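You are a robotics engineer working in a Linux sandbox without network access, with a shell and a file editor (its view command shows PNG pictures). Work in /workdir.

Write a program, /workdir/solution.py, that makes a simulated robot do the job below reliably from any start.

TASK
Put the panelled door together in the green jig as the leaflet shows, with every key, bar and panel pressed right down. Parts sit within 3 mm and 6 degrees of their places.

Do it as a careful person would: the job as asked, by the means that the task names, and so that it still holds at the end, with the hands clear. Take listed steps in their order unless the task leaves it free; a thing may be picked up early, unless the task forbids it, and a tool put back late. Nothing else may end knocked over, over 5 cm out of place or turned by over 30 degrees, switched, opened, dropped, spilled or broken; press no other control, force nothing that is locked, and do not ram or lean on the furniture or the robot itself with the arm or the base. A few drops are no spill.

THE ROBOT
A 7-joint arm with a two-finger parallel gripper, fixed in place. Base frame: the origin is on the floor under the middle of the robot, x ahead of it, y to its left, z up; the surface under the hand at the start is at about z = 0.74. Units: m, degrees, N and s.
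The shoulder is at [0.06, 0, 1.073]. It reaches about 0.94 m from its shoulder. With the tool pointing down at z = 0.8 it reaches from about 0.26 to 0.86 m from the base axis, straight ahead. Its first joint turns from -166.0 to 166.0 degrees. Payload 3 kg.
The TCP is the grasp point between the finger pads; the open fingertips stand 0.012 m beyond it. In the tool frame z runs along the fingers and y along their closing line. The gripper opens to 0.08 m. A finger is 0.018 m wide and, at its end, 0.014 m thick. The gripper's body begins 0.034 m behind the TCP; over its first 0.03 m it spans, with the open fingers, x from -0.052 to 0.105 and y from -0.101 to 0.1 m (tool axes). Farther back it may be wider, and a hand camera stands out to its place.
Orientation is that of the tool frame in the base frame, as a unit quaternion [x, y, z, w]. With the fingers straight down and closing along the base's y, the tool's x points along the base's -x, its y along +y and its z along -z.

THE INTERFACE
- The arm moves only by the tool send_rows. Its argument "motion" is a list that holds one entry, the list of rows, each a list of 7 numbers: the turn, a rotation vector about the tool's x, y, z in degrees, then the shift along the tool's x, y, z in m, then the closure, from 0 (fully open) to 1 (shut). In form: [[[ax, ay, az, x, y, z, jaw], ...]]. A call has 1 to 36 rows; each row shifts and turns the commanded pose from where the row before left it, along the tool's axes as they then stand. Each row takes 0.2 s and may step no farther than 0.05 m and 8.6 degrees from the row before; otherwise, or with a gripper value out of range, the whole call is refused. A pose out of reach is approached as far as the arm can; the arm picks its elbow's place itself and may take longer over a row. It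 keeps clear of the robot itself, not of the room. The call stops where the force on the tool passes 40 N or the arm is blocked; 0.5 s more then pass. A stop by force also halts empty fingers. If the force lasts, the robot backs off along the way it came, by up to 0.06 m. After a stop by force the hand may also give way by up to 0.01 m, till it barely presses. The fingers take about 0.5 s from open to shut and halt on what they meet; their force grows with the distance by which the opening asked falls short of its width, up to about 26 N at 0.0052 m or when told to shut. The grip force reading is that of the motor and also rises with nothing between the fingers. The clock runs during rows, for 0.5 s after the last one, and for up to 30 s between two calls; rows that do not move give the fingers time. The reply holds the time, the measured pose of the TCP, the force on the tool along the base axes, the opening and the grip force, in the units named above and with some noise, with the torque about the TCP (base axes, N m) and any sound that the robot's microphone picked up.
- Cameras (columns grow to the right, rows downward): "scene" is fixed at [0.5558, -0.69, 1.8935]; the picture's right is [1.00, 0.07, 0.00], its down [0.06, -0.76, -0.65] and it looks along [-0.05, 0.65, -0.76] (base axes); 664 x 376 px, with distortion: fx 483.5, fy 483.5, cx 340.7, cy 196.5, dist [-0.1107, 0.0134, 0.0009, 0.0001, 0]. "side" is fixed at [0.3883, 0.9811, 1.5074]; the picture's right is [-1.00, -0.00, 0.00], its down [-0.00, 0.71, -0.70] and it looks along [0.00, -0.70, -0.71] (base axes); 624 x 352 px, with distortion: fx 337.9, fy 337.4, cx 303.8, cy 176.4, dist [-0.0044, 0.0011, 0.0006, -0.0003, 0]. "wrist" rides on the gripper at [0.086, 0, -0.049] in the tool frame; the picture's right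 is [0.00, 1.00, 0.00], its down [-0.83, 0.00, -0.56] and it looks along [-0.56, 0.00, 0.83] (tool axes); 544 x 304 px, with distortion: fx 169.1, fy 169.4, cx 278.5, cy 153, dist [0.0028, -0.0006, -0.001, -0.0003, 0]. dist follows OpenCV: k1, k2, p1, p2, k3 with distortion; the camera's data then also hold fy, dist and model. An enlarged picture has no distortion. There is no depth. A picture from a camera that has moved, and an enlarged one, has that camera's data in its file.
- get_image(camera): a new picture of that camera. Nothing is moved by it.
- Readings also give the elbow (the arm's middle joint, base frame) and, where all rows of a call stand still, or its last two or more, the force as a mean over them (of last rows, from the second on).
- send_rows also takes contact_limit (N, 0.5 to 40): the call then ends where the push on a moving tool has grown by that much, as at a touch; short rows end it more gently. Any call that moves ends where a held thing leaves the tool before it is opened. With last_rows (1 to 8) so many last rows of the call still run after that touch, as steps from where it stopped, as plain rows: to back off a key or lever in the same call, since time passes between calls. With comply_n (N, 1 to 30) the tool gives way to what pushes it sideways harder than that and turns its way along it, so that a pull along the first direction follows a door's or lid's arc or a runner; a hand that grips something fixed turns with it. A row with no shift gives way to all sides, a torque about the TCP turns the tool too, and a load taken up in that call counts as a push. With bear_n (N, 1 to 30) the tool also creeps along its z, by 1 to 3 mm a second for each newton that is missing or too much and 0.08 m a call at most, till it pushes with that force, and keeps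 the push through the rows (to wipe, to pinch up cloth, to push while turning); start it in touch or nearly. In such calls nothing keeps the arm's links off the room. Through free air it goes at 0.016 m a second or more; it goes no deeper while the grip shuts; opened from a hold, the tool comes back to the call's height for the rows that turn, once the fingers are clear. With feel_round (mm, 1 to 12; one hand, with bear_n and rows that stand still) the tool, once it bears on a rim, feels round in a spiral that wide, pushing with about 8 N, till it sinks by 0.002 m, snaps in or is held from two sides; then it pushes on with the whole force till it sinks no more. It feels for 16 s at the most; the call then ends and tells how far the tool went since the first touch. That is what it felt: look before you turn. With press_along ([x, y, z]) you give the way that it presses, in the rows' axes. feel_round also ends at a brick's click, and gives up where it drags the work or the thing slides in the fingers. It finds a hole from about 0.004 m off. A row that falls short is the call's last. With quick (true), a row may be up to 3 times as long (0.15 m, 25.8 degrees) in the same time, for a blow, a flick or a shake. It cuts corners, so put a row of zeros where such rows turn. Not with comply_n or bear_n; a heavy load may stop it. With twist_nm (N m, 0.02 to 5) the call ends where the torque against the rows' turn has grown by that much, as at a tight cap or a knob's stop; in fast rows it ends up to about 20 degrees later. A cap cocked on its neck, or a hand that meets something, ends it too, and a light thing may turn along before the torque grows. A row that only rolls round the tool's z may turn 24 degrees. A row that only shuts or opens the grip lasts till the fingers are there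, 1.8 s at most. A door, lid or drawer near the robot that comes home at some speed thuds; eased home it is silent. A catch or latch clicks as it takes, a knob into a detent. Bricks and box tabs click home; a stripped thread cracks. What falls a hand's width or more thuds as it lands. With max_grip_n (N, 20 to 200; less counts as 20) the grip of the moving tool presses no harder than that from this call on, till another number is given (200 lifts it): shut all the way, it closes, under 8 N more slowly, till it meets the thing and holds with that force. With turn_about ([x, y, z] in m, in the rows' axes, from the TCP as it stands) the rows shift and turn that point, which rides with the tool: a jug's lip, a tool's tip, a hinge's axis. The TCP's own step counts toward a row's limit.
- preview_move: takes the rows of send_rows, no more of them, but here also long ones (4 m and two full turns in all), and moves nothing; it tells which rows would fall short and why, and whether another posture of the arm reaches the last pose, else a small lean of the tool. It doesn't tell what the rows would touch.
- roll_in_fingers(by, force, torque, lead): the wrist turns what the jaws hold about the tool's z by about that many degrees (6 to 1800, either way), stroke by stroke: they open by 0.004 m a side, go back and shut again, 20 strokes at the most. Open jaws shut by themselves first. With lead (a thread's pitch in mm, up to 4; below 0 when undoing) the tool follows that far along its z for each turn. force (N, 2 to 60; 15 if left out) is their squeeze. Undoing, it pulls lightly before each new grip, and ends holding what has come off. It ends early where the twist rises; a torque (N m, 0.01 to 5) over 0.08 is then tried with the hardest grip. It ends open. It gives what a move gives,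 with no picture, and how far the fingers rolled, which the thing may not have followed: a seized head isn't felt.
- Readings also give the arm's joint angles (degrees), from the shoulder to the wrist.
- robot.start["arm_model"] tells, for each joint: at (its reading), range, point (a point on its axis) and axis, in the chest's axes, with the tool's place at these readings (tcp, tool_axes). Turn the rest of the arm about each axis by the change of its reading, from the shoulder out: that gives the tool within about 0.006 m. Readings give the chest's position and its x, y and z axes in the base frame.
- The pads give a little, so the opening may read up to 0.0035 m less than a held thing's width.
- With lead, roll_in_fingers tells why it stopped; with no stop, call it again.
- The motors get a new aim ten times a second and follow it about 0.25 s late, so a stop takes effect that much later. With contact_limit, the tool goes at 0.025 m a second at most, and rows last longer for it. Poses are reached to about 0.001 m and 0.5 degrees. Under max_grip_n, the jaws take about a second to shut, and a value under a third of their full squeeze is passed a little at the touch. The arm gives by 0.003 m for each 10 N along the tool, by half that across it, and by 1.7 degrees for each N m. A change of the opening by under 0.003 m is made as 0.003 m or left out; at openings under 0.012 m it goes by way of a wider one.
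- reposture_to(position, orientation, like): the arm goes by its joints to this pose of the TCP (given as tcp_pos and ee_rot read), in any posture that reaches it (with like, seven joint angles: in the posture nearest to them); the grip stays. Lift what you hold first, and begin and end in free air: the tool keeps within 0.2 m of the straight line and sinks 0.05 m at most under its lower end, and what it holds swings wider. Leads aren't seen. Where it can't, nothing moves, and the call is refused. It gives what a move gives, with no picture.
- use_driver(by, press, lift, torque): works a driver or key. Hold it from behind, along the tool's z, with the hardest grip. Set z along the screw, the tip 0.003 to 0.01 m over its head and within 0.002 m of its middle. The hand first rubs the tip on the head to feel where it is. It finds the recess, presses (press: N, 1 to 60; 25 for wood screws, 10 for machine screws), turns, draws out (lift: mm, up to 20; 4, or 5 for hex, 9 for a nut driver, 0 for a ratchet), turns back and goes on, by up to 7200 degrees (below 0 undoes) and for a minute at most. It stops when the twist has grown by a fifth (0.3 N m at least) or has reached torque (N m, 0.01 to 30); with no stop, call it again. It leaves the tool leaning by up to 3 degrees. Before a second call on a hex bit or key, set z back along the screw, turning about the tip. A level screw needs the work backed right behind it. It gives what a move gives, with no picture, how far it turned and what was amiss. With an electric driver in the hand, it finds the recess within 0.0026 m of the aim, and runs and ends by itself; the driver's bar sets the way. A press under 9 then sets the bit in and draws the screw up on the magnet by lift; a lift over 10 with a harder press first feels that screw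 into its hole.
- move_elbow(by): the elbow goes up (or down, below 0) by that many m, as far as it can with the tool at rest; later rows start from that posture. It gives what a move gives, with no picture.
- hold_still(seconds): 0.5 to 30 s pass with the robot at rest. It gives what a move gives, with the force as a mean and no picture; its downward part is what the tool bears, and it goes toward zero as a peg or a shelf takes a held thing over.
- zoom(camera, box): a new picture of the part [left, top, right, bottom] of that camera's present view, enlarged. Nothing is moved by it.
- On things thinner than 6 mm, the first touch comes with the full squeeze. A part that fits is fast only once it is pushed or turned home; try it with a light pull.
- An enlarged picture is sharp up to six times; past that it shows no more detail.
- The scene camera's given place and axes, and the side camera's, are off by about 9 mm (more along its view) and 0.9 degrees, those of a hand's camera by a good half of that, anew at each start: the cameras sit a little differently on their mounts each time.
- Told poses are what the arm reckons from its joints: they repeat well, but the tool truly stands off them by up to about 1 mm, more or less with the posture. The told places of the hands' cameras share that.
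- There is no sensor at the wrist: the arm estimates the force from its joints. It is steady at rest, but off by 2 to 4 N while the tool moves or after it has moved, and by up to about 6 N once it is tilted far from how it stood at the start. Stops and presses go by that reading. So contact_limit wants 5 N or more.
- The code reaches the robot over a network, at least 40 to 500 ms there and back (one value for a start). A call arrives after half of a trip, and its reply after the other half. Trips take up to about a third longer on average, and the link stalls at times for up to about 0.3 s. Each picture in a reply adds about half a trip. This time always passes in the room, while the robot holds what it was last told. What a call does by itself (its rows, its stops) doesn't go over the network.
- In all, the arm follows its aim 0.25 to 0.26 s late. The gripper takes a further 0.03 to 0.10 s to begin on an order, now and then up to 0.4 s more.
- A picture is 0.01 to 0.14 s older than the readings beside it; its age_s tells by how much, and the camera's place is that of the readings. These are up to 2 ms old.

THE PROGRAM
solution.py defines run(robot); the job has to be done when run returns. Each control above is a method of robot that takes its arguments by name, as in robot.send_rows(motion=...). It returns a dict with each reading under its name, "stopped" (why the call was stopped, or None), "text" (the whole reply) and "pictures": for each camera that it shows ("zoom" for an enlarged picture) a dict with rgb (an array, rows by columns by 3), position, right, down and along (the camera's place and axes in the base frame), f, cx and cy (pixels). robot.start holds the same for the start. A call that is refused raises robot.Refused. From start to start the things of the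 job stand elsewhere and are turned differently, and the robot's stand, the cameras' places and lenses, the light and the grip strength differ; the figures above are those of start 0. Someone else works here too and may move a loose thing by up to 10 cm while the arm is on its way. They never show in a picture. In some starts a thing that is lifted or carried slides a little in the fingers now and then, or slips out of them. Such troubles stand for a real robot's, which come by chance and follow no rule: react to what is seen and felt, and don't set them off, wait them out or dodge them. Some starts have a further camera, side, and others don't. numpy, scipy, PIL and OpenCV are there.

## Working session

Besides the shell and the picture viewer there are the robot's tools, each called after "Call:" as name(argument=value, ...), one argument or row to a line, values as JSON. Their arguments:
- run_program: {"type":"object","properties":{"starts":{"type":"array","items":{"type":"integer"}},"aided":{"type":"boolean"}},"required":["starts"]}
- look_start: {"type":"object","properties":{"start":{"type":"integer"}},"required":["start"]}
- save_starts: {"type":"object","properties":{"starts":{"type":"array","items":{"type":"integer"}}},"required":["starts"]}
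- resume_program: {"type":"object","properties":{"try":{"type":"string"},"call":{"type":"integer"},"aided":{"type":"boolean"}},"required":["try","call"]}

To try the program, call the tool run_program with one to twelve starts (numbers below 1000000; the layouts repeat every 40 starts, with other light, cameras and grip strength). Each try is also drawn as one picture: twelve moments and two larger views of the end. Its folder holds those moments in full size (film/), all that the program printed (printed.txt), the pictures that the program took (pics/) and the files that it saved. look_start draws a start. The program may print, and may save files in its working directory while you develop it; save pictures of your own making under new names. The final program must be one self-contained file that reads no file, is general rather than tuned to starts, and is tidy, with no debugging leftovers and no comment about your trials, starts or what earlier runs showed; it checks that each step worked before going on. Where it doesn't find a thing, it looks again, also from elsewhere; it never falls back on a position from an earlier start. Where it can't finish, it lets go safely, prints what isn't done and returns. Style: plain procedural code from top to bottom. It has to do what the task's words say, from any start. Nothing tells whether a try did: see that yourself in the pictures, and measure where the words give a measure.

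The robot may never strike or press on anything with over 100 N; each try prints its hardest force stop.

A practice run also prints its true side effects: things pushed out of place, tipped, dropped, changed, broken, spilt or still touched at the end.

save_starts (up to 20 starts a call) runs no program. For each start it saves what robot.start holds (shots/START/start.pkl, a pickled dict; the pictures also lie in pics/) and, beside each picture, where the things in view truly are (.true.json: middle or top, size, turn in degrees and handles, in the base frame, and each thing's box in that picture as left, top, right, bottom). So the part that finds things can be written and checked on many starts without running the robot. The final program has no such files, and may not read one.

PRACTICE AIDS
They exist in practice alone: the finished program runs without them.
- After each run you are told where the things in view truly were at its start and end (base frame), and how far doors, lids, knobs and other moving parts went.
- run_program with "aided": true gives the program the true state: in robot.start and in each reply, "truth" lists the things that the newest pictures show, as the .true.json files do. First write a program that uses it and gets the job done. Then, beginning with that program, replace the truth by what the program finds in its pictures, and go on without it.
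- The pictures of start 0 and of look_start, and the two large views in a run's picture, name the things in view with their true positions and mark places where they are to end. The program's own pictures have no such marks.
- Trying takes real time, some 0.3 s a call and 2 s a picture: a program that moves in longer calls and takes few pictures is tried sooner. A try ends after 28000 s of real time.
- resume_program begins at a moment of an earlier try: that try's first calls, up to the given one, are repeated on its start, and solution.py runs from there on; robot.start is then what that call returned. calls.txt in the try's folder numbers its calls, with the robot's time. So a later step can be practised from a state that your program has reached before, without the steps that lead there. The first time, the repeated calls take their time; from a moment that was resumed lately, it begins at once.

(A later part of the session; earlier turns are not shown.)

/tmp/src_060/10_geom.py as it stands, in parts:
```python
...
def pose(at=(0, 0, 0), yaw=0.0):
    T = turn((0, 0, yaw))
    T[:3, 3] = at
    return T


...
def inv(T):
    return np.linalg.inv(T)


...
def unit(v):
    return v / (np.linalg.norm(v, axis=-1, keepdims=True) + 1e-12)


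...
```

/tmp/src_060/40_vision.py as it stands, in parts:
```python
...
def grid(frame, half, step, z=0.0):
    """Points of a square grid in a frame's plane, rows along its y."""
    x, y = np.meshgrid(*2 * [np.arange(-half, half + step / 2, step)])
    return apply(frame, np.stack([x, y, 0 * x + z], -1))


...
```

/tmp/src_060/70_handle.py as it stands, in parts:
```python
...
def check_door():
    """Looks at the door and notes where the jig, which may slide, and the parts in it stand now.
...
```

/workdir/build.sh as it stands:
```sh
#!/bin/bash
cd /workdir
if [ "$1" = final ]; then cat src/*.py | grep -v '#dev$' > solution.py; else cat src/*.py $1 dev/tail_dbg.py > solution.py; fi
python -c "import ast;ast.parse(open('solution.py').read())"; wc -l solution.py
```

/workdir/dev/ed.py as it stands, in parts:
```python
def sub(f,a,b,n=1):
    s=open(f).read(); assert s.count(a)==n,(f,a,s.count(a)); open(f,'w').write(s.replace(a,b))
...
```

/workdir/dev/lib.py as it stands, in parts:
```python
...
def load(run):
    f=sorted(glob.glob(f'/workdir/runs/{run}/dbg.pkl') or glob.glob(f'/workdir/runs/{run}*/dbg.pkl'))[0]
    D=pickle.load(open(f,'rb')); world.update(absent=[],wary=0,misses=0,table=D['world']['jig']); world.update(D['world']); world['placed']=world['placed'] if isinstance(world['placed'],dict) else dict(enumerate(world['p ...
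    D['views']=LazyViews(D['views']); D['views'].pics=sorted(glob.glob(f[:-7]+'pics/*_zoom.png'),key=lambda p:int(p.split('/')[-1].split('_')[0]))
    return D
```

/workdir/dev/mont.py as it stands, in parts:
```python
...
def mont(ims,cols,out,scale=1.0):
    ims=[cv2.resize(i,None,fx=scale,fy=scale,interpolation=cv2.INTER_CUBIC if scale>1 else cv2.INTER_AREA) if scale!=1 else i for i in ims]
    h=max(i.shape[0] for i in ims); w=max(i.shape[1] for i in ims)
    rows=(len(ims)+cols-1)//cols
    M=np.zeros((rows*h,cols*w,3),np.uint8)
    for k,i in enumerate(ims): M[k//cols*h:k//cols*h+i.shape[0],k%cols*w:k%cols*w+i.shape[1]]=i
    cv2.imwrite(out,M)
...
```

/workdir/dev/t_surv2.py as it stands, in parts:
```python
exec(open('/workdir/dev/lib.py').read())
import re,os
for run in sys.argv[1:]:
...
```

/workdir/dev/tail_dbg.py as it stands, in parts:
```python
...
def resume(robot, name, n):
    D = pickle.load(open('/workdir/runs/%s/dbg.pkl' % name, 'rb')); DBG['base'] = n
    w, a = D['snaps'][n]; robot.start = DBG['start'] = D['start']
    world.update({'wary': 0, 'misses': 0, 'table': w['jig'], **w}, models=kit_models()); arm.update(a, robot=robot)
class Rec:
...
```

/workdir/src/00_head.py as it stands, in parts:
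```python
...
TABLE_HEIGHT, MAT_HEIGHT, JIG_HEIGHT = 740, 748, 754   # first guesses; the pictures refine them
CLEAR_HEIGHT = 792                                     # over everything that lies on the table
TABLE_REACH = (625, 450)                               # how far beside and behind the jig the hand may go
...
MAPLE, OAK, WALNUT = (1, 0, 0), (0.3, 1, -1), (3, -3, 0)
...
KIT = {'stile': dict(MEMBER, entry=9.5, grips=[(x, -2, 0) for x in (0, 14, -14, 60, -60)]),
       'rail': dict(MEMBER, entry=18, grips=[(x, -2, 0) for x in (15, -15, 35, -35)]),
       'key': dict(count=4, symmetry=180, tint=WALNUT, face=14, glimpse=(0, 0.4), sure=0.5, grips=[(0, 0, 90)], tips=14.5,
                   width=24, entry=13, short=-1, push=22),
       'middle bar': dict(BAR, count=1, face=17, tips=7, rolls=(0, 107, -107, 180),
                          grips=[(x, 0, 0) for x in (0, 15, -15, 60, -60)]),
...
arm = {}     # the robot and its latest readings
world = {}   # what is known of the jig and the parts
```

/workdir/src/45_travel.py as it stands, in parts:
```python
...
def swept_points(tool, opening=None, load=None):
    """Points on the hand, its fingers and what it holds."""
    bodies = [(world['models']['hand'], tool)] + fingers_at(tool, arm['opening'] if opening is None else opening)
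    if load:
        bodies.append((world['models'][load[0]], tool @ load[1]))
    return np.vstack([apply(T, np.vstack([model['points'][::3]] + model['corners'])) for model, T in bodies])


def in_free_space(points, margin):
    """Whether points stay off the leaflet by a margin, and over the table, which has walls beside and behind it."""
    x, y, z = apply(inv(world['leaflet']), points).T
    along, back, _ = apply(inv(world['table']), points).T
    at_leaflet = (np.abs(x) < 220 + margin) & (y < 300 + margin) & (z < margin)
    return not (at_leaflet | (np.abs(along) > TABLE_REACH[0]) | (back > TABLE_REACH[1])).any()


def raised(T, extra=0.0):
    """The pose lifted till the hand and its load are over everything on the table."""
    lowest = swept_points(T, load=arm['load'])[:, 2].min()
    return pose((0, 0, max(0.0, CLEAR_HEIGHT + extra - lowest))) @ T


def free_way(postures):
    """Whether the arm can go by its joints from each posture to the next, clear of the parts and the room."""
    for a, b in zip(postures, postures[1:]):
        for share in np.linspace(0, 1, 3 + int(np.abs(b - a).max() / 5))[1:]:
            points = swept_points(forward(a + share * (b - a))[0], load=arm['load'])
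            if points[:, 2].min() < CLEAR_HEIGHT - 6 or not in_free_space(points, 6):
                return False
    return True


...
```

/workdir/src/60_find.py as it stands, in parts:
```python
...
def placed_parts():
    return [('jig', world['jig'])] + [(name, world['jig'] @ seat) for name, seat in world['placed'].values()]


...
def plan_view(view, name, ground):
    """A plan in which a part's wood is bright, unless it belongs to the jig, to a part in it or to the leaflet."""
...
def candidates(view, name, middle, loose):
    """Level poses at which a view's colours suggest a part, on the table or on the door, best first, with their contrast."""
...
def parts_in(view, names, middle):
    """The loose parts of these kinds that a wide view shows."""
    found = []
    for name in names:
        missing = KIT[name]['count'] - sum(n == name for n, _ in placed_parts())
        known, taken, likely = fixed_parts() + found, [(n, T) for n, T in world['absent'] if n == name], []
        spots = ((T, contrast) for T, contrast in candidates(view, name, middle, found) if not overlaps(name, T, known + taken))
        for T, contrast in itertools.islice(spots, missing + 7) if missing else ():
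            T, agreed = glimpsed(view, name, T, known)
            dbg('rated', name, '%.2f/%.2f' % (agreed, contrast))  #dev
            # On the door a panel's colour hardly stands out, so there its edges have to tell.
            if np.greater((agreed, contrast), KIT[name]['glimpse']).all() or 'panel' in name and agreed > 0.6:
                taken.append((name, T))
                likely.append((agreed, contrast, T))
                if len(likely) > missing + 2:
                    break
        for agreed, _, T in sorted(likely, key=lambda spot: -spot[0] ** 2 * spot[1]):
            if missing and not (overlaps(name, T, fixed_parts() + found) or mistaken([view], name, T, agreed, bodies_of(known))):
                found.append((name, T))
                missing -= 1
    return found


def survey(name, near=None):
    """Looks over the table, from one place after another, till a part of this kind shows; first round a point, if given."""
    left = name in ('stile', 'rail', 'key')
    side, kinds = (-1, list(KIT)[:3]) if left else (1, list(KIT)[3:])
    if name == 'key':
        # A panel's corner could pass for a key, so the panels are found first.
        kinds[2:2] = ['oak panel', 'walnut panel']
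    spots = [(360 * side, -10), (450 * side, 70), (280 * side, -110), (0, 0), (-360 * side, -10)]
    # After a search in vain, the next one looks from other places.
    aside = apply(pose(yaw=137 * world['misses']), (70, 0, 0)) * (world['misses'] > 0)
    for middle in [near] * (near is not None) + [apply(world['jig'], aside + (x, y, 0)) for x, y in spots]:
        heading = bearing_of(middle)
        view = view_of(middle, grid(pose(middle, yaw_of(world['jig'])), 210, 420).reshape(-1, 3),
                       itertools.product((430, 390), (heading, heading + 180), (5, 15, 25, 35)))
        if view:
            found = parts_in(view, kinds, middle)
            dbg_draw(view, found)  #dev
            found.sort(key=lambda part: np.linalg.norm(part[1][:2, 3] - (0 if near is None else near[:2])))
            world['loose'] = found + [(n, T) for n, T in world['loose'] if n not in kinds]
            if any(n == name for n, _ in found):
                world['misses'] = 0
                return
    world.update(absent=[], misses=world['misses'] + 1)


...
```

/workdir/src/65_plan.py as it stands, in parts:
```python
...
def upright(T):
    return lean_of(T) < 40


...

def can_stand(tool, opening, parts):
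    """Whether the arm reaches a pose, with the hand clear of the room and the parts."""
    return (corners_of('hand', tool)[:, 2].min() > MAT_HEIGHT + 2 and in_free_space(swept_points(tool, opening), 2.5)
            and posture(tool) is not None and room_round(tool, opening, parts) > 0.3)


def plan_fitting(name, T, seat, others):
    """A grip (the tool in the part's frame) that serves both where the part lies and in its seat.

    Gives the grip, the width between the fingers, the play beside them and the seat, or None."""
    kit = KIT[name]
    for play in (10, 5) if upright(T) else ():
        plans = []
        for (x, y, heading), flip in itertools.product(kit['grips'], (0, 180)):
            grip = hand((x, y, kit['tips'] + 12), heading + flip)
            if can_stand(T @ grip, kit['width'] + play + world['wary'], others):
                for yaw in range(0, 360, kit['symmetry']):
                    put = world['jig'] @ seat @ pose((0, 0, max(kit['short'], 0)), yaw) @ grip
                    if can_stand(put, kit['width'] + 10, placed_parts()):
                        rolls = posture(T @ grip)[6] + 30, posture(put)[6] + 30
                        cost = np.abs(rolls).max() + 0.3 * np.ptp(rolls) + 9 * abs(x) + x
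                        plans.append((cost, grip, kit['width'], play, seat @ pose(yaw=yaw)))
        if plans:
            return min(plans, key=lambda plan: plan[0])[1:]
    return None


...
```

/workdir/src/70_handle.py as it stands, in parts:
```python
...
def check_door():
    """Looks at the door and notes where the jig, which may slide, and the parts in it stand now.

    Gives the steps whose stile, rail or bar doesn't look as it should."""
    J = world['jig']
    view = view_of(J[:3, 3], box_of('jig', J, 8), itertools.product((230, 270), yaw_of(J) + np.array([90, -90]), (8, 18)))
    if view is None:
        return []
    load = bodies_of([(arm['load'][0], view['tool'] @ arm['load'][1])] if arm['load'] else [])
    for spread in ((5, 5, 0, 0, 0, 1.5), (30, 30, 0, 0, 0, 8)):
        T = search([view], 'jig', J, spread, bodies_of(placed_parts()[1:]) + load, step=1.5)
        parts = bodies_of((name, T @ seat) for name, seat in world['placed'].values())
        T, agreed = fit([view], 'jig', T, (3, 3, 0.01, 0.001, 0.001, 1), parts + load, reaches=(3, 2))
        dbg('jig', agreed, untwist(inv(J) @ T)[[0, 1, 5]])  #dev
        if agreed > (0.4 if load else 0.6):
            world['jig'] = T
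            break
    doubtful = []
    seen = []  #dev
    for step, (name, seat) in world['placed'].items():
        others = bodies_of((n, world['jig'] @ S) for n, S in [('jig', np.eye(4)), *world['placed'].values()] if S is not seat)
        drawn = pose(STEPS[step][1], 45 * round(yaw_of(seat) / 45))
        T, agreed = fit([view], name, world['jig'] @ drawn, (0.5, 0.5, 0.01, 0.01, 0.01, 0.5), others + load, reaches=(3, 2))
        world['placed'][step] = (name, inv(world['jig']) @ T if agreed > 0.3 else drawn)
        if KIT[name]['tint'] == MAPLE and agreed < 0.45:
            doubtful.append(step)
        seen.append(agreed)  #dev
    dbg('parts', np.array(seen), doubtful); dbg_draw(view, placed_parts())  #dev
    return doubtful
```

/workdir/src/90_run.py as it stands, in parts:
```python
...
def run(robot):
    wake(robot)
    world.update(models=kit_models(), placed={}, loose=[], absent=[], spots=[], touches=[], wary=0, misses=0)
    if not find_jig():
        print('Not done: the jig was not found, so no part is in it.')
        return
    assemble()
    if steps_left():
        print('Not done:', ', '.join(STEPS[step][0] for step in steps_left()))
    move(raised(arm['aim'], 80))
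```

View /tmp/a.png

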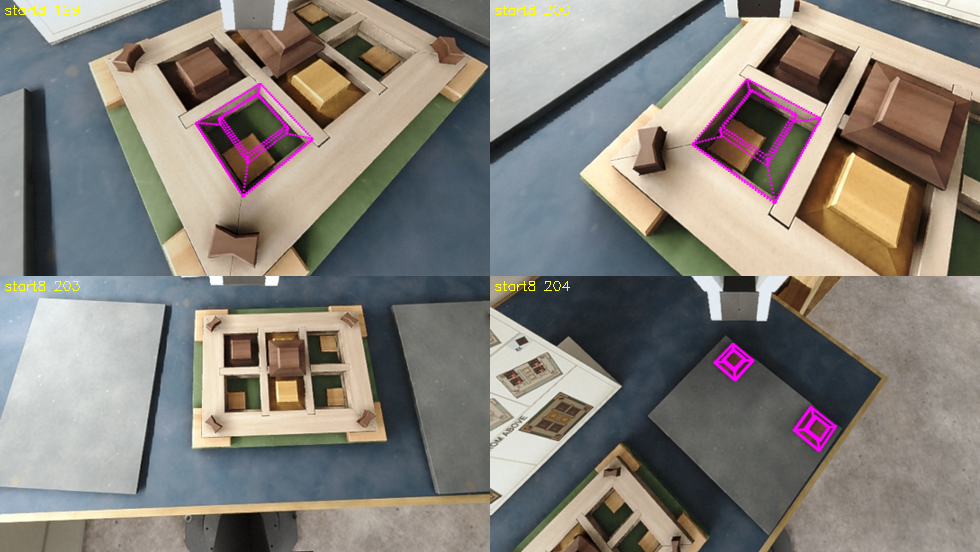

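```bash
cd /workdir && export OMP_NUM_THREADS=1 && grep -n "WALNUT\|tint" src/*.py | cut -c1-150; cat > dev/t_tint.py <<'EOF'
exec(open('/workdir/dev/lib.py').read())
D=load('060_start8'); world.update(D['snaps'][837][0]); world['absent']=[]
v=D['views'][203]; e=v['eye']; w=e[:3,:3]@unit(np.array([0,-.2,1])); mid=e[:3,3]+w*(754-e[2,3])/w[2]
def dbg(*a): print('   ',*a)
ims=[]
for t in ((3,-3,0),(3.5,-4.5,1),(3.5,-5,1.5),(3,-5,2)):
    WALNUT=t
    for n in ('key','walnut panel'): KIT[n]['tint']=t
    print(t)
    f=parts_in(v,['walnut panel'],mid)
    print([(n,(inv(world['jig'])@T)[:3,3]) for n,T in f])
    p=plan_view(v,'walnut panel',grid(pose((*mid[:2],MAT_HEIGHT+4)),200,2.0))
    ims.append(cv2.resize(cv2.cvtColor(np.uint8(np.clip(128+100*p,0,255)),cv2.COLOR_GRAY2BGR),None,fx=2,fy=2))
mont(ims,2,'/tmp/a.png')
EOF
python dev/t_tint.py
```

```text
src/00_head.py:21:#   tint      weights on log red, green and blue that bring out its wood
src/00_head.py:32:MAPLE, OAK, WALNUT = (1, 0, 0), (0.3, 1, -1), (3, -3, 0)
src/00_head.py:33:MEMBER = dict(count=2, symmetry=360, tint=MAPLE, face=18, glimpse=(0.45, 0.2), sure=0.55, tips=7, width=36, short=-1, push=22)
src/00_head.py:34:BAR = dict(symmetry=180, tint=MAPLE, glimpse=(0.25, 0.25), sure=0.5, width=12, entry=13, short=9, push=22)
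src/00_head.py:39:       'key': dict(count=4, symmetry=180, tint=WALNUT, face=14, glimpse=(0, 0.4), sure=0.5, grips=[(0, 0, 90)], tips=14.5,
src/00_head.py:44:       'oak panel': dict(PANEL, count=2, tint=OAK),
src/00_head.py:45:       'walnut panel': dict(PANEL, count=4, tint=WALNUT)}
src/60_find.py:13:def tint(view, name):
src/60_find.py:15:    return np.log(cv2.GaussianBlur(view['image'], (0, 0), 0.8) + 8) @ np.float32(KIT[name]['tint'])
src/60_find.py:32:    plan, eye = sample(tint(view, name), project(view, ground)), view['eye'][:3, 3]
src/60_find.py:35:    layers += [(1, [(n, T) for n, T in door if KIT[n]['tint'] == wood]) for wood in (MAPLE, OAK, WALNUT)]
src/65_plan.py:140:    skews = (10, -10, 20, -20, 30, -30, 40, -40) if KIT[name]['tint'] != MAPLE else ()
src/70_handle.py:344:        if KIT[name]['tint'] == MAPLE and agreed < 0.45:
(3, -3, 0)
    rated walnut panel 0.32/0.32
    rated walnut panel 0.44/0.29
    rated walnut panel 0.30/0.24
    rated walnut panel 0.14/0.21
    rated walnut panel 0.35/0.21
[]
(3.5, -4.5, 1)
    rated walnut panel 0.22/0.29
    rated walnut panel 0.34/0.27
    rated walnut panel 0.32/0.26
    rated walnut panel 0.89/0.26
    rated walnut panel 0.14/0.21
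    rated walnut panel 0.36/0.21
[('walnut panel', array([ 3.19, 17.9 , 21.37]))]
(3.5, -5, 1.5)
    rated walnut panel 0.89/0.30
    rated walnut panel 0.18/0.27
    rated walnut panel 0.32/0.21
[('walnut panel', array([ 3.11, 17.82, 21.67]))]
(3, -5, 2)
    rated walnut panel 0.89/0.31
    rated walnut panel 0.18/0.21
[('walnut panel', array([ 3.11, 17.82, 21.67]))]
```

View /tmp/a.png

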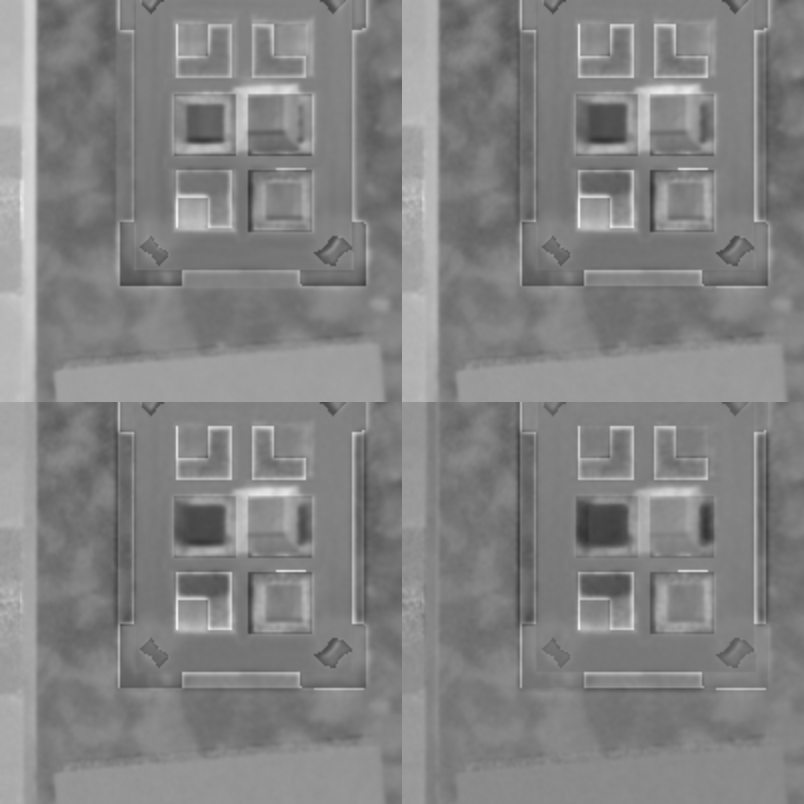

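```bash
cd /workdir && export OMP_NUM_THREADS=1 && python - <<'EOF'
exec(open('dev/ed.py').read())
sub('src/00_head.py','(3, -3, 0)','(3.5, -5, 1.5)')
sub('src/00_head.py',"CLEAR_HEIGHT = 792                                     # over everything that lies on the table",
"CLEAR_HEIGHT, STACK_HEIGHT = 792, 812                  # over all that lies on the table, and over a part fallen on the door")
sub('src/45_travel.py','max(0.0, CLEAR_HEIGHT + extra - lowest)',"max(0.0, world['clear'] + extra - lowest)")
sub('src/45_travel.py','< CLEAR_HEIGHT - 6',"< world['clear'] - 6")
sub('src/65_plan.py','def can_stand(tool, opening, parts):','def can_stand(tool, opening, parts, margin=6):')
sub('src/65_plan.py','in_free_space(swept_points(tool, opening), 2.5)','in_free_space(swept_points(tool, opening), margin)')
sub('src/65_plan.py','for play in (10, 5) if upright(T) else ():','for play, margin in ((10, 6), (10, 0.5), (5, 0.5)) if upright(T) else ():')
sub('src/65_plan.py',"if can_stand(T @ grip, kit['width'] + play + world['wary'], others):","if can_stand(T @ grip, kit['width'] + play + world['wary'], others, margin):")
sub('src/65_plan.py',"if can_stand(put, kit['width'] + 10, placed_parts()):","if can_stand(put, kit['width'] + 10, placed_parts(), margin):")
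sub('src/70_handle.py','((5, 5, 0, 0, 0, 1.5), (30, 30, 0, 0, 0, 8))','((5, 5, 0, 0, 0, 1.5), (30, 30, 0, 0, 0, 8), (110, 110, 0, 0, 0, 20))')
sub('src/90_run.py',"wary=0, misses=0)","wary=0, misses=0, clear=CLEAR_HEIGHT)")
sub('dev/lib.py',"misses=0,table","misses=0,clear=792,table")
sub('dev/tail_dbg.py',"'misses': 0,","'misses': 0, 'clear': 792,")
EOF
grep -n "def search" -A32 src/40_vision.py; ls runs | tail -30 | tr '\n' ' '
```

```text
233:def search(views, name, T, spread, others=(), frame=None, step=2.5):
234-    """The pose within a spread (a twist in the frame) at which a body's edges match best."""
235-    frame = pose(centre_of(name, T) - T[:3, 3]) @ T if frame is None else frame
236-    return best_motion(views, [(name, T)], frame, spread, others, step) @ T
051_start12 052_start12 053_start12 054_start12 055_start12 056_start12 057_start12 058_start12 059_start10 059_start11 059_start13 059_start14 059_start15 059_start2 059_start3 059_start6 059_start7 059_start8 060_start11 060_start16 060_start17 060_start18 060_start19 060_start20 060_start21 060_start22 060_start23 060_start24 060_start3 060_start8 
```

```bash
cd /workdir && export OMP_NUM_THREADS=1 && ls -d runs/060_* runs/059_* | sed 's|runs/||' > /tmp/l.txt; (timeout 560 python dev/t_surv2.py $(head -11 /tmp/l.txt) > /tmp/s1.txt 2>&1 &  timeout 560 python dev/t_surv2.py $(tail -n +12 /tmp/l.txt) > /tmp/s2.txt 2>&1; wait); cat /tmp/s1.txt /tmp/s2.txt | cut -c1-200
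```

```text
059_start10 | v9 n8 5s key:45 | v66 n9 5s waln:10 | v74 n3 6s cros:119
059_start11 | v9 n8 5s key:13 key:53 | v29 n6 3s rail:289 key:702 key:427 key:698 key:458 | v37 n5 2s key:12 key:55
059_start13 | v9 n8 5s key:47 | v15 n8 5s rail:27 key:135 | v23 n7 5s key:183 key:47
059_start14 | v9 n7 5s key:53 | v67 n3 6s midd:452 cros:505 cros:177 | v72 n1 1s key:132
059_start15 | v9 n8 5s key:42 | v34 n5 2s key:43 | v52 n3 6s midd:413 cros:410 cros:214
059_start2 | v9 n8 5s key:84 key:67 | v29 n6 3s rail:152 key:605 key:646 key:704 key:694 | v37 n5 3s key:84 key:66
059_start3 | v9 n7 5s key:45 | v29 n5 3s key:716 key:577 key:176 key:747 | v37 n3 2s 
059_start6 | v9 n8 5s key:10 key:46 | v32 n6 3s key:122 key:47 | v51 n3 6s midd:414 cros:59 cros:215
059_start7 | v9 n8 5s key:55 key:10 | v60 n3 5s midd:463 cros:390 cros:331 | v76 n3 5s midd:487 cros:512 cros:642
059_start8 | v9 n8 5s key:45 | v22 n6 5s key:271 key:156 key:349 key:45 | v32 n4 3s key:473 key:166 key:413 key:446
060_start11 | v9 n8 5s key:13 key:55 | v29 n6 3s rail:263 key:703 key:690 key:427 key:653 | v39 n5 3s rail:131 key:704 key:741 key:606 key:683
060_start16 | v9 n8 5s key:53 key:13 | v14 n8 5s key:55 key:13 | v15 n4 5s 
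060_start17 | v9 n8 5s key:45 | v66 n9 5s  | v82 n2 4s cros:243
060_start18 | v9 n8 5s key:48 | v22 n6 6s stil:104 rail:139 key:251 key:100 | v27 n7 6s stil:104 rail:139 key:249 key:145
060_start19 | v9 n8 5s key:46 key:177 | v13 n8 5s key:48 | v70 n9 5s 
060_start20 | v9 n8 5s key:47 | v66 n9 5s  | v90 n6 4s waln:14
060_start21 | v9 n8 5s key:53 | v27 n6 3s key:49 | v70 n9 6s waln:12
060_start22 | v9 n8 5s key:37 key:14 | v45 n2 4s midd:448 cros:555 | v53 n2 6s midd:242 cros:483
060_start23 | v9 n8 5s key:15 key:108 | v61 n3 5s midd:436 cros:72 cros:65 | v85 n3 5s midd:438 cros:68 cros:220
060_start24 | v9 n8 5s key:45 | v46 n3 6s midd:400 cros:54 cros:360 | v62 n3 6s midd:404 cros:301 cros:433
060_start3 | v9 n6 5s  | v31 n5 2s key:716 key:576 key:747 key:613 | v39 n4 2s key:45
060_start8 | v9 n8 5s key:46 | v22 n6 5s key:160 key:269 key:353 | v32 n5 2s rail:499 key:727 key:695 key:745 key:615
```

```bash
cd /workdir && export OMP_NUM_THREADS=1 && sed 's|^import re,os|import re,os\nWALNUT=(3,-3,0)\nfor n in ("key","walnut panel"): KIT[n]["tint"]=WALNUT|' dev/t_surv2.py > /tmp/t_old.py;  (timeout 560 python /tmp/t_old.py $(head -11 /tmp/l.txt) > /tmp/s3.txt 2>&1 &  timeout 560 python /tmp/t_old.py $(tail -n +12 /tmp/l.txt) > /tmp/s4.txt 2>&1; wait); cat /tmp/s3.txt /tmp/s4.txt | cut -c1-200
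```

```text
059_start10 | v9 n8 5s key:45 | v66 n9 6s waln:10 | v74 n3 6s cros:119
059_start11 | v9 n8 5s key:11 key:56 | v29 n6 3s rail:289 key:702 key:698 key:693 key:665 | v37 n5 2s key:12 key:55
059_start13 | v9 n8 5s key:47 | v15 n8 5s rail:27 key:47 | v23 n7 5s key:47
059_start14 | v9 n8 5s key:51 | v67 n3 6s midd:452 cros:505 cros:177 | v72 n1 2s key:132
059_start15 | v9 n8 5s key:42 | v34 n5 3s key:42 | v52 n3 6s midd:413 cros:410 cros:214
059_start2 | v9 n8 5s key:82 key:67 | v29 n6 3s rail:152 key:605 key:646 key:148 key:729 | v37 n5 2s key:82 key:67
059_start3 | v9 n8 5s key:45 | v29 n5 3s key:175 key:577 key:747 key:716 | v37 n5 2s key:45
059_start6 | v9 n8 5s key:10 key:46 | v32 n6 3s key:47 key:122 | v51 n3 6s midd:414 cros:59 cros:215
059_start7 | v9 n8 5s key:57 key:11 | v60 n3 5s midd:463 cros:390 cros:331 | v76 n3 5s midd:487 cros:512 cros:642
059_start8 | v9 n8 5s key:45 | v22 n6 5s key:219 key:45 key:237 | v32 n4 3s key:170 key:487 key:704 key:271
060_start11 | v9 n8 5s key:12 key:55 | v29 n6 3s rail:263 key:703 key:697 key:666 key:706 | v39 n5 3s rail:131 key:704 key:685 key:683 key:606
060_start16 | v9 n8 5s key:55 key:13 | v14 n8 5s key:55 key:13 | v15 n4 5s 
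060_start17 | v9 n8 4s key:45 | v66 n9 6s  | v82 n2 4s cros:243
060_start18 | v9 n8 5s key:48 | v22 n6 6s stil:104 rail:139 key:249 key:100 | v27 n7 6s stil:104 rail:139 key:125 key:251
060_start19 | v9 n8 5s key:46 key:179 | v13 n8 5s key:47 | v70 n9 6s 
060_start20 | v9 n8 5s key:47 | v66 n9 5s  | v90 n6 4s waln:14
060_start21 | v9 n8 5s key:50 | v27 n6 3s key:49 | v70 n9 6s waln:12
060_start22 | v9 n8 5s key:40 key:14 | v45 n2 4s midd:448 cros:555 | v53 n2 6s midd:242 cros:483
060_start23 | v9 n8 5s key:15 key:108 | v61 n3 5s midd:436 cros:72 cros:65 | v85 n3 5s midd:438 cros:68 cros:220
060_start24 | v9 n8 5s key:45 | v46 n3 7s midd:400 cros:54 cros:360 | v62 n3 7s midd:404 cros:301 cros:433
060_start3 | v9 n8 5s key:44 | v31 n5 3s key:747 key:576 key:716 key:613 | v39 n5 2s key:45
060_start8 | v9 n8 5s key:46 | v22 n6 5s key:221 key:45 key:197 | v32 n5 3s rail:499 key:727 key:696 key:615 key:748
```

```bash
cd /workdir && export OMP_NUM_THREADS=1 && cat > dev/t_tint2.py <<'EOF'
exec(open('/workdir/dev/lib.py').read())
import re
for run in sys.argv[1:]:
    D=load(run); txt=open(f'/workdir/runs/{run}/dbg.txt').read(); out=run
    zooms=[o for k,a,o in D['log'] if k=='zoom']
    for m in re.finditer(r'^(\d+)\|v(\d+) rated walnut panel 0\.[789]',txt,re.M):
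        vn=int(m.group(2))
        n=max(int(x) for x in re.findall(r'-- call (\d+)',txt[:m.start()])); world.update(D['snaps'][n][0]); world['absent']=[]
        v=D['views'][vn]; e=v['eye']; w=e[:3,:3]@unit(np.array([0,-.2,1])); mid=e[:3,3]+w*(754-e[2,3])/w[2]
        for t in ((3,-3,0),(3.5,-4.5,1),(3.5,-5,1.5),(4,-5,1)):
            KIT['walnut panel']['tint']=WALNUT=t
            out+=' | '+' '.join('%.2f'%c for T,c in itertools.islice(candidates(v,'walnut panel',mid,[]),5))
        break
    print(out,flush=True)
EOF
python dev/t_tint2.py $(cat /tmp/l.txt)
```

```text
059_start10 | 0.96 0.91 0.90 0.89 0.68 | 0.98 0.90 0.90 0.85 0.40 | 0.91 0.82 0.82 0.76 0.37 | 1.14 1.06 1.05 1.00 0.47
059_start11 | 1.17 0.98 0.97 0.96 0.72 | 1.10 1.00 0.95 0.94 0.42 | 0.97 0.92 0.87 0.85 0.39 | 1.30 1.16 1.11 1.10 0.49
059_start13 | 1.14 1.00 0.91 0.51 0.46 | 1.10 0.98 0.88 0.30 0.28 | 0.98 0.89 0.79 0.31 0.31 | 1.29 1.15 1.03 0.34 0.32
059_start14 | 0.97 0.96 0.96 0.93 0.65 | 0.98 0.98 0.95 0.95 0.38 | 0.90 0.90 0.87 0.86 0.36 | 1.14 1.14 1.10 1.10 0.44
059_start15 | 0.96 0.96 0.94 0.91 0.62 | 0.96 0.94 0.92 0.88 0.46 | 0.87 0.86 0.82 0.79 0.42 | 1.11 1.09 1.08 1.03 0.53
059_start2 | 0.95 0.94 0.56 0.50 0.40 | 0.97 0.95 0.57 0.37 0.36 | 0.90 0.88 0.53 0.35 0.32 | 1.12 1.11 0.66 0.43 0.42
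059_start3 | 0.96 0.92 0.67 0.55 0.46 | 0.94 0.87 0.64 0.47 0.37 | 0.85 0.77 0.57 0.43 0.38 | 1.10 1.03 0.75 0.54 0.42
059_start6 | 1.01 0.97 0.96 0.94 0.69 | 0.99 0.99 0.98 0.97 0.45 | 0.92 0.92 0.90 0.89 0.43 | 1.16 1.15 1.13 1.13 0.53
059_start7 | 1.00 0.97 0.96 0.96 0.62 | 0.97 0.96 0.95 0.94 0.44 | 0.89 0.87 0.86 0.86 0.40 | 1.14 1.13 1.11 1.10 0.52
059_start8 | 0.98 0.96 0.94 0.91 0.64 | 0.99 0.97 0.97 0.92 0.42 | 0.91 0.90 0.90 0.86 0.40 | 1.15 1.13 1.12 1.08 0.48
060_start11 | 1.17 0.98 0.98 0.97 0.73 | 1.10 0.99 0.97 0.95 0.44 | 0.97 0.92 0.88 0.86 0.41 | 1.30 1.15 1.13 1.11 0.51
060_start16
060_start17 | 0.99 0.99 0.94 0.94 0.72 | 0.96 0.96 0.91 0.91 0.41 | 0.87 0.87 0.82 0.82 0.37 | 1.13 1.13 1.07 1.07 0.49
060_start18 | 1.14 0.98 0.94 0.93 0.61 | 1.12 0.97 0.95 0.93 0.38 | 1.01 0.88 0.87 0.85 0.35 | 1.30 1.13 1.11 1.09 0.41
060_start19 | 0.96 0.96 0.92 0.87 0.56 | 0.99 0.97 0.91 0.86 0.47 | 0.93 0.89 0.83 0.78 0.45 | 1.15 1.13 1.06 1.00 0.55
060_start20 | 1.01 0.97 0.89 0.87 0.61 | 0.99 0.96 0.87 0.82 0.42 | 0.92 0.84 0.79 0.73 0.37 | 1.15 1.13 1.02 0.97 0.49
060_start21 | 1.14 1.02 1.00 0.99 0.67 | 1.11 1.00 0.98 0.97 0.40 | 0.99 0.91 0.88 0.88 0.36 | 1.30 1.16 1.15 1.13 0.47
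060_start22 | 0.99 0.96 0.93 0.92 0.59 | 0.97 0.96 0.94 0.93 0.42 | 0.90 0.88 0.87 0.85 0.40 | 1.13 1.12 1.10 1.08 0.48
060_start23 | 0.97 0.96 0.90 0.88 0.58 | 0.98 0.93 0.86 0.86 0.41 | 0.91 0.83 0.78 0.76 0.36 | 1.14 1.09 1.01 1.01 0.48
060_start24 | 0.97 0.93 0.93 0.91 0.60 | 0.97 0.90 0.89 0.89 0.42 | 0.89 0.81 0.81 0.79 0.38 | 1.13 1.06 1.05 1.05 0.50
060_start3 | 0.97 0.92 0.68 0.55 0.47 | 0.96 0.88 0.66 0.47 0.27 | 0.87 0.78 0.60 0.44 0.28 | 1.12 1.03 0.78 0.55 0.33
060_start8 | 0.97 0.96 0.94 0.92 0.64 | 0.98 0.97 0.96 0.93 0.41 | 0.90 0.89 0.89 0.86 0.39 | 1.14 1.13 1.12 1.08 0.48
```

```bash
cd /workdir && export OMP_NUM_THREADS=1 && python - <<'EOF'
exec(open('dev/ed.py').read())
sub('src/00_head.py','MAPLE, OAK, WALNUT = (1, 0, 0), (0.3, 1, -1), (3.5, -5, 1.5)','MAPLE, OAK, WALNUT, REDDISH = (1, 0, 0), (0.3, 1, -1), (4, -5.5, 1.5), (3, -3, 0)')
sub('src/00_head.py',"symmetry=180, tint=WALNUT, face=14","symmetry=180, tint=REDDISH, face=14")
sub('src/60_find.py',"for wood in (MAPLE, OAK, WALNUT)]","for wood in (MAPLE, OAK, WALNUT, REDDISH)]")
sub('src/60_find.py',"""            if any(n == name for n, _ in found):
                world['misses'] = 0
                return
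""","""            count = sum(n == name for n, _ in found)
            if count:
                # A part that has gone astray may lie on the door, so till the next search the hand keeps higher.
                astray = near is not None and middle is not near and count < lacking(name)
                world.update(misses=0, clear=STACK_HEIGHT if astray else CLEAR_HEIGHT)
                return
""")
sub('src/60_find.py',"        missing = KIT[name]['count'] - sum(n == name for n, _ in placed_parts())\n","        missing = lacking(name)\n")
sub('src/60_find.py',"def tint(view, name):",'''def lacking(name):
    return KIT[name]['count'] - sum(n == name for n, _ in placed_parts())


def tint(view, name):''')
EOF
grep -n "def best_motion" -A36 src/40_vision.py
cat > dev/t_far.py <<'EOF'
exec(open('/workdir/dev/lib.py').read())
D=load('060_start8'); world.update(D['snaps'][837][0]); world['absent']=[]
def dbg(*a): print('   ',*a)
v=D['views'][203]; e=v['eye']; w=e[:3,:3]@unit(np.array([0,-.2,1])); mid=e[:3,3]+w*(754-e[2,3])/w[2]
print([(n,(inv(world['jig'])@T)[:3,3]) for n,T in parts_in(v,['walnut panel'],mid)])
import re
txt=open('/workdir/runs/060_start8/dbg.txt').read()
vs=[int(x) for x in re.findall(r'\|v(\d+) jig 0\.[0-3]',txt)]
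print(vs[:6])
for vn in vs[:6:2]:
    view=D['views'][vn]
    def view_of(*a): return view
    world.update(D['snaps'][837][0]); arm['load']=None
    t=time.time(); check_door(); print(time.time()-t)
EOF
python dev/t_far.py
```

```text
195:def best_motion(views, parts, frame, spread, others=(), step=2.5):
196-    """The motion within a spread (a twist in the frame), in steps of some pixels, after which the parts' edges match best."""
197-    bodies, seen = bodies_of(parts), []
198-    for view in views:
199-        rows = []
200-        for k, (model, T) in enumerate(bodies):
201-            shown, weights = outline(view, model, T, bodies[:k] + bodies[k + 1:] + list(others), 0)
202-            rows.append(np.c_[apply(T, model['points'][shown]), apply(T, (model['points'] + model['ways'])[shown]), weights])
203-        rows = np.vstack(rows)
204-        seen += [(view, *np.split(rows[::1 + len(rows) // 250], (3, 6), 1))] * (len(rows) > 5)
205-    if not seen:
206-        return np.eye(4)
207-    (view, points, _, _), ranges = seen[0], []
208-    for axis, reach in zip(np.eye(6), spread):
209-        moved = project(view, apply(frame @ twist(axis) @ inv(frame), points)) - project(view, points)
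210-        ranges.append(np.linspace(-reach, reach, 1 + 2 * int(np.ceil(reach * np.linalg.norm(moved, axis=1).mean() / step))))
211-    if np.prod([len(r) for r in ranges]) > 30000:
212-        C = best_motion(views, parts, frame, spread, others, 1.4 * step)
213-        narrower = [0.9 * np.ptp(r[:2]) for r in ranges]
214-        return best_motion(views, [(name, C @ T) for name, T in parts], frame, narrower, others, step) @ C
215-    twists = np.stack(np.meshgrid(*ranges), -1).reshape(-1, 6)
216-    motions = np.tile(np.eye(4), (len(twists), 1, 1))
217-    motions[:, :3, :3], motions[:, :3, 3] = Rotation.from_rotvec(twists[:, 3:], degrees=True).as_matrix(), twists[:, :3]
218-    motions = frame @ motions @ inv(frame)
219-    score = np.zeros(len(motions))
220-    for view, points, tips, weights in seen:
221-        maps = edge_maps(view, round(0.4 * step, 1))
222-        ends = np.c_[np.vstack([points, tips]), np.ones(2 * len(points))]
223-        for first in range(0, len(motions), 3000):
224-            q = (inv(view['eye']) @ motions[first:first + 3000])[:, :3].astype(np.float32) @ ends.T.astype(np.float32)
225-            (u, u2), (v, v2) = (np.split(q[:, k] / np.maximum(q[:, 2], 1) * view['f'], 2, 1) for k in (0, 1))
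226-            way = np.round(np.arctan2(u2 - u, v - v2) * 12 / np.pi).astype(int) % 12
227-            column = np.clip(u + view['centre'][0] + 1.5, 0, maps.shape[2] - 1).astype(int)
228-            row = np.clip(v + view['centre'][1] + 1.5, 0, maps.shape[1] - 1).astype(int)
229-            score[first:first + 3000] += maps[way, row, column] @ weights[:, 0]
230-    return motions[score.argmax()]
231-
    rated walnut panel 0.89/0.32
    rated walnut panel 0.18/0.32
    rated walnut panel 0.32/0.26
    rated walnut panel 0.36/0.25
    rated walnut panel 0.15/0.21
[('walnut panel', array([ 3.19, 17.9 , 21.37]))]
[221, 221, 225, 225, 229, 229]
    jig 0.09007201769277101 [-3.26 -0.16 -1.15]
    jig 0.12592020425207726 [ 6.09 30.89  1.66]
    jig 0.9246229102910394 [-38.   -82.65   1.84]
    parts [0.92 0.   0.86 0.9  0.64 0.57 0.   0.   0.88 0.88 0.94 0.76 0.79 0.65] [1]
1.8630897998809814
    jig 0.09480626267298052 [-3.76  0.23 -0.83]
    jig 0.10126824488393596 [ 5.46 29.52  2.1 ]
    jig 0.9094972537828337 [-37.88 -82.86   1.81]
    parts [0.92 0.   0.85 0.91 0.64 0.6  0.   0.   0.87 0.9  0.91 0.66 0.8  0.67] [1]
1.870222806930542
    jig 0.07885642748961642 [5.23 5.77 1.6 ]
    jig 0.10769342335664076 [ 7.14 29.33  2.02]
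    jig 0.9298858819951984 [-38.09 -82.75   1.87]
    parts [0.93 0.   0.84 0.91 0.64 0.62 0.   0.   0.89 0.9  0.93 0.5  0.83 0.63] [1]
1.9096643924713135
```

```bash
cd /workdir && ./build.sh && rm -rf /tmp/src_061 && cp -r src /tmp/src_061 && df -h /workdir | tail -1 && du -sh runs
```

```text
1747 solution.py
/dev/vda        252G  8.8G   73G  11% /
7.1G	runs
```

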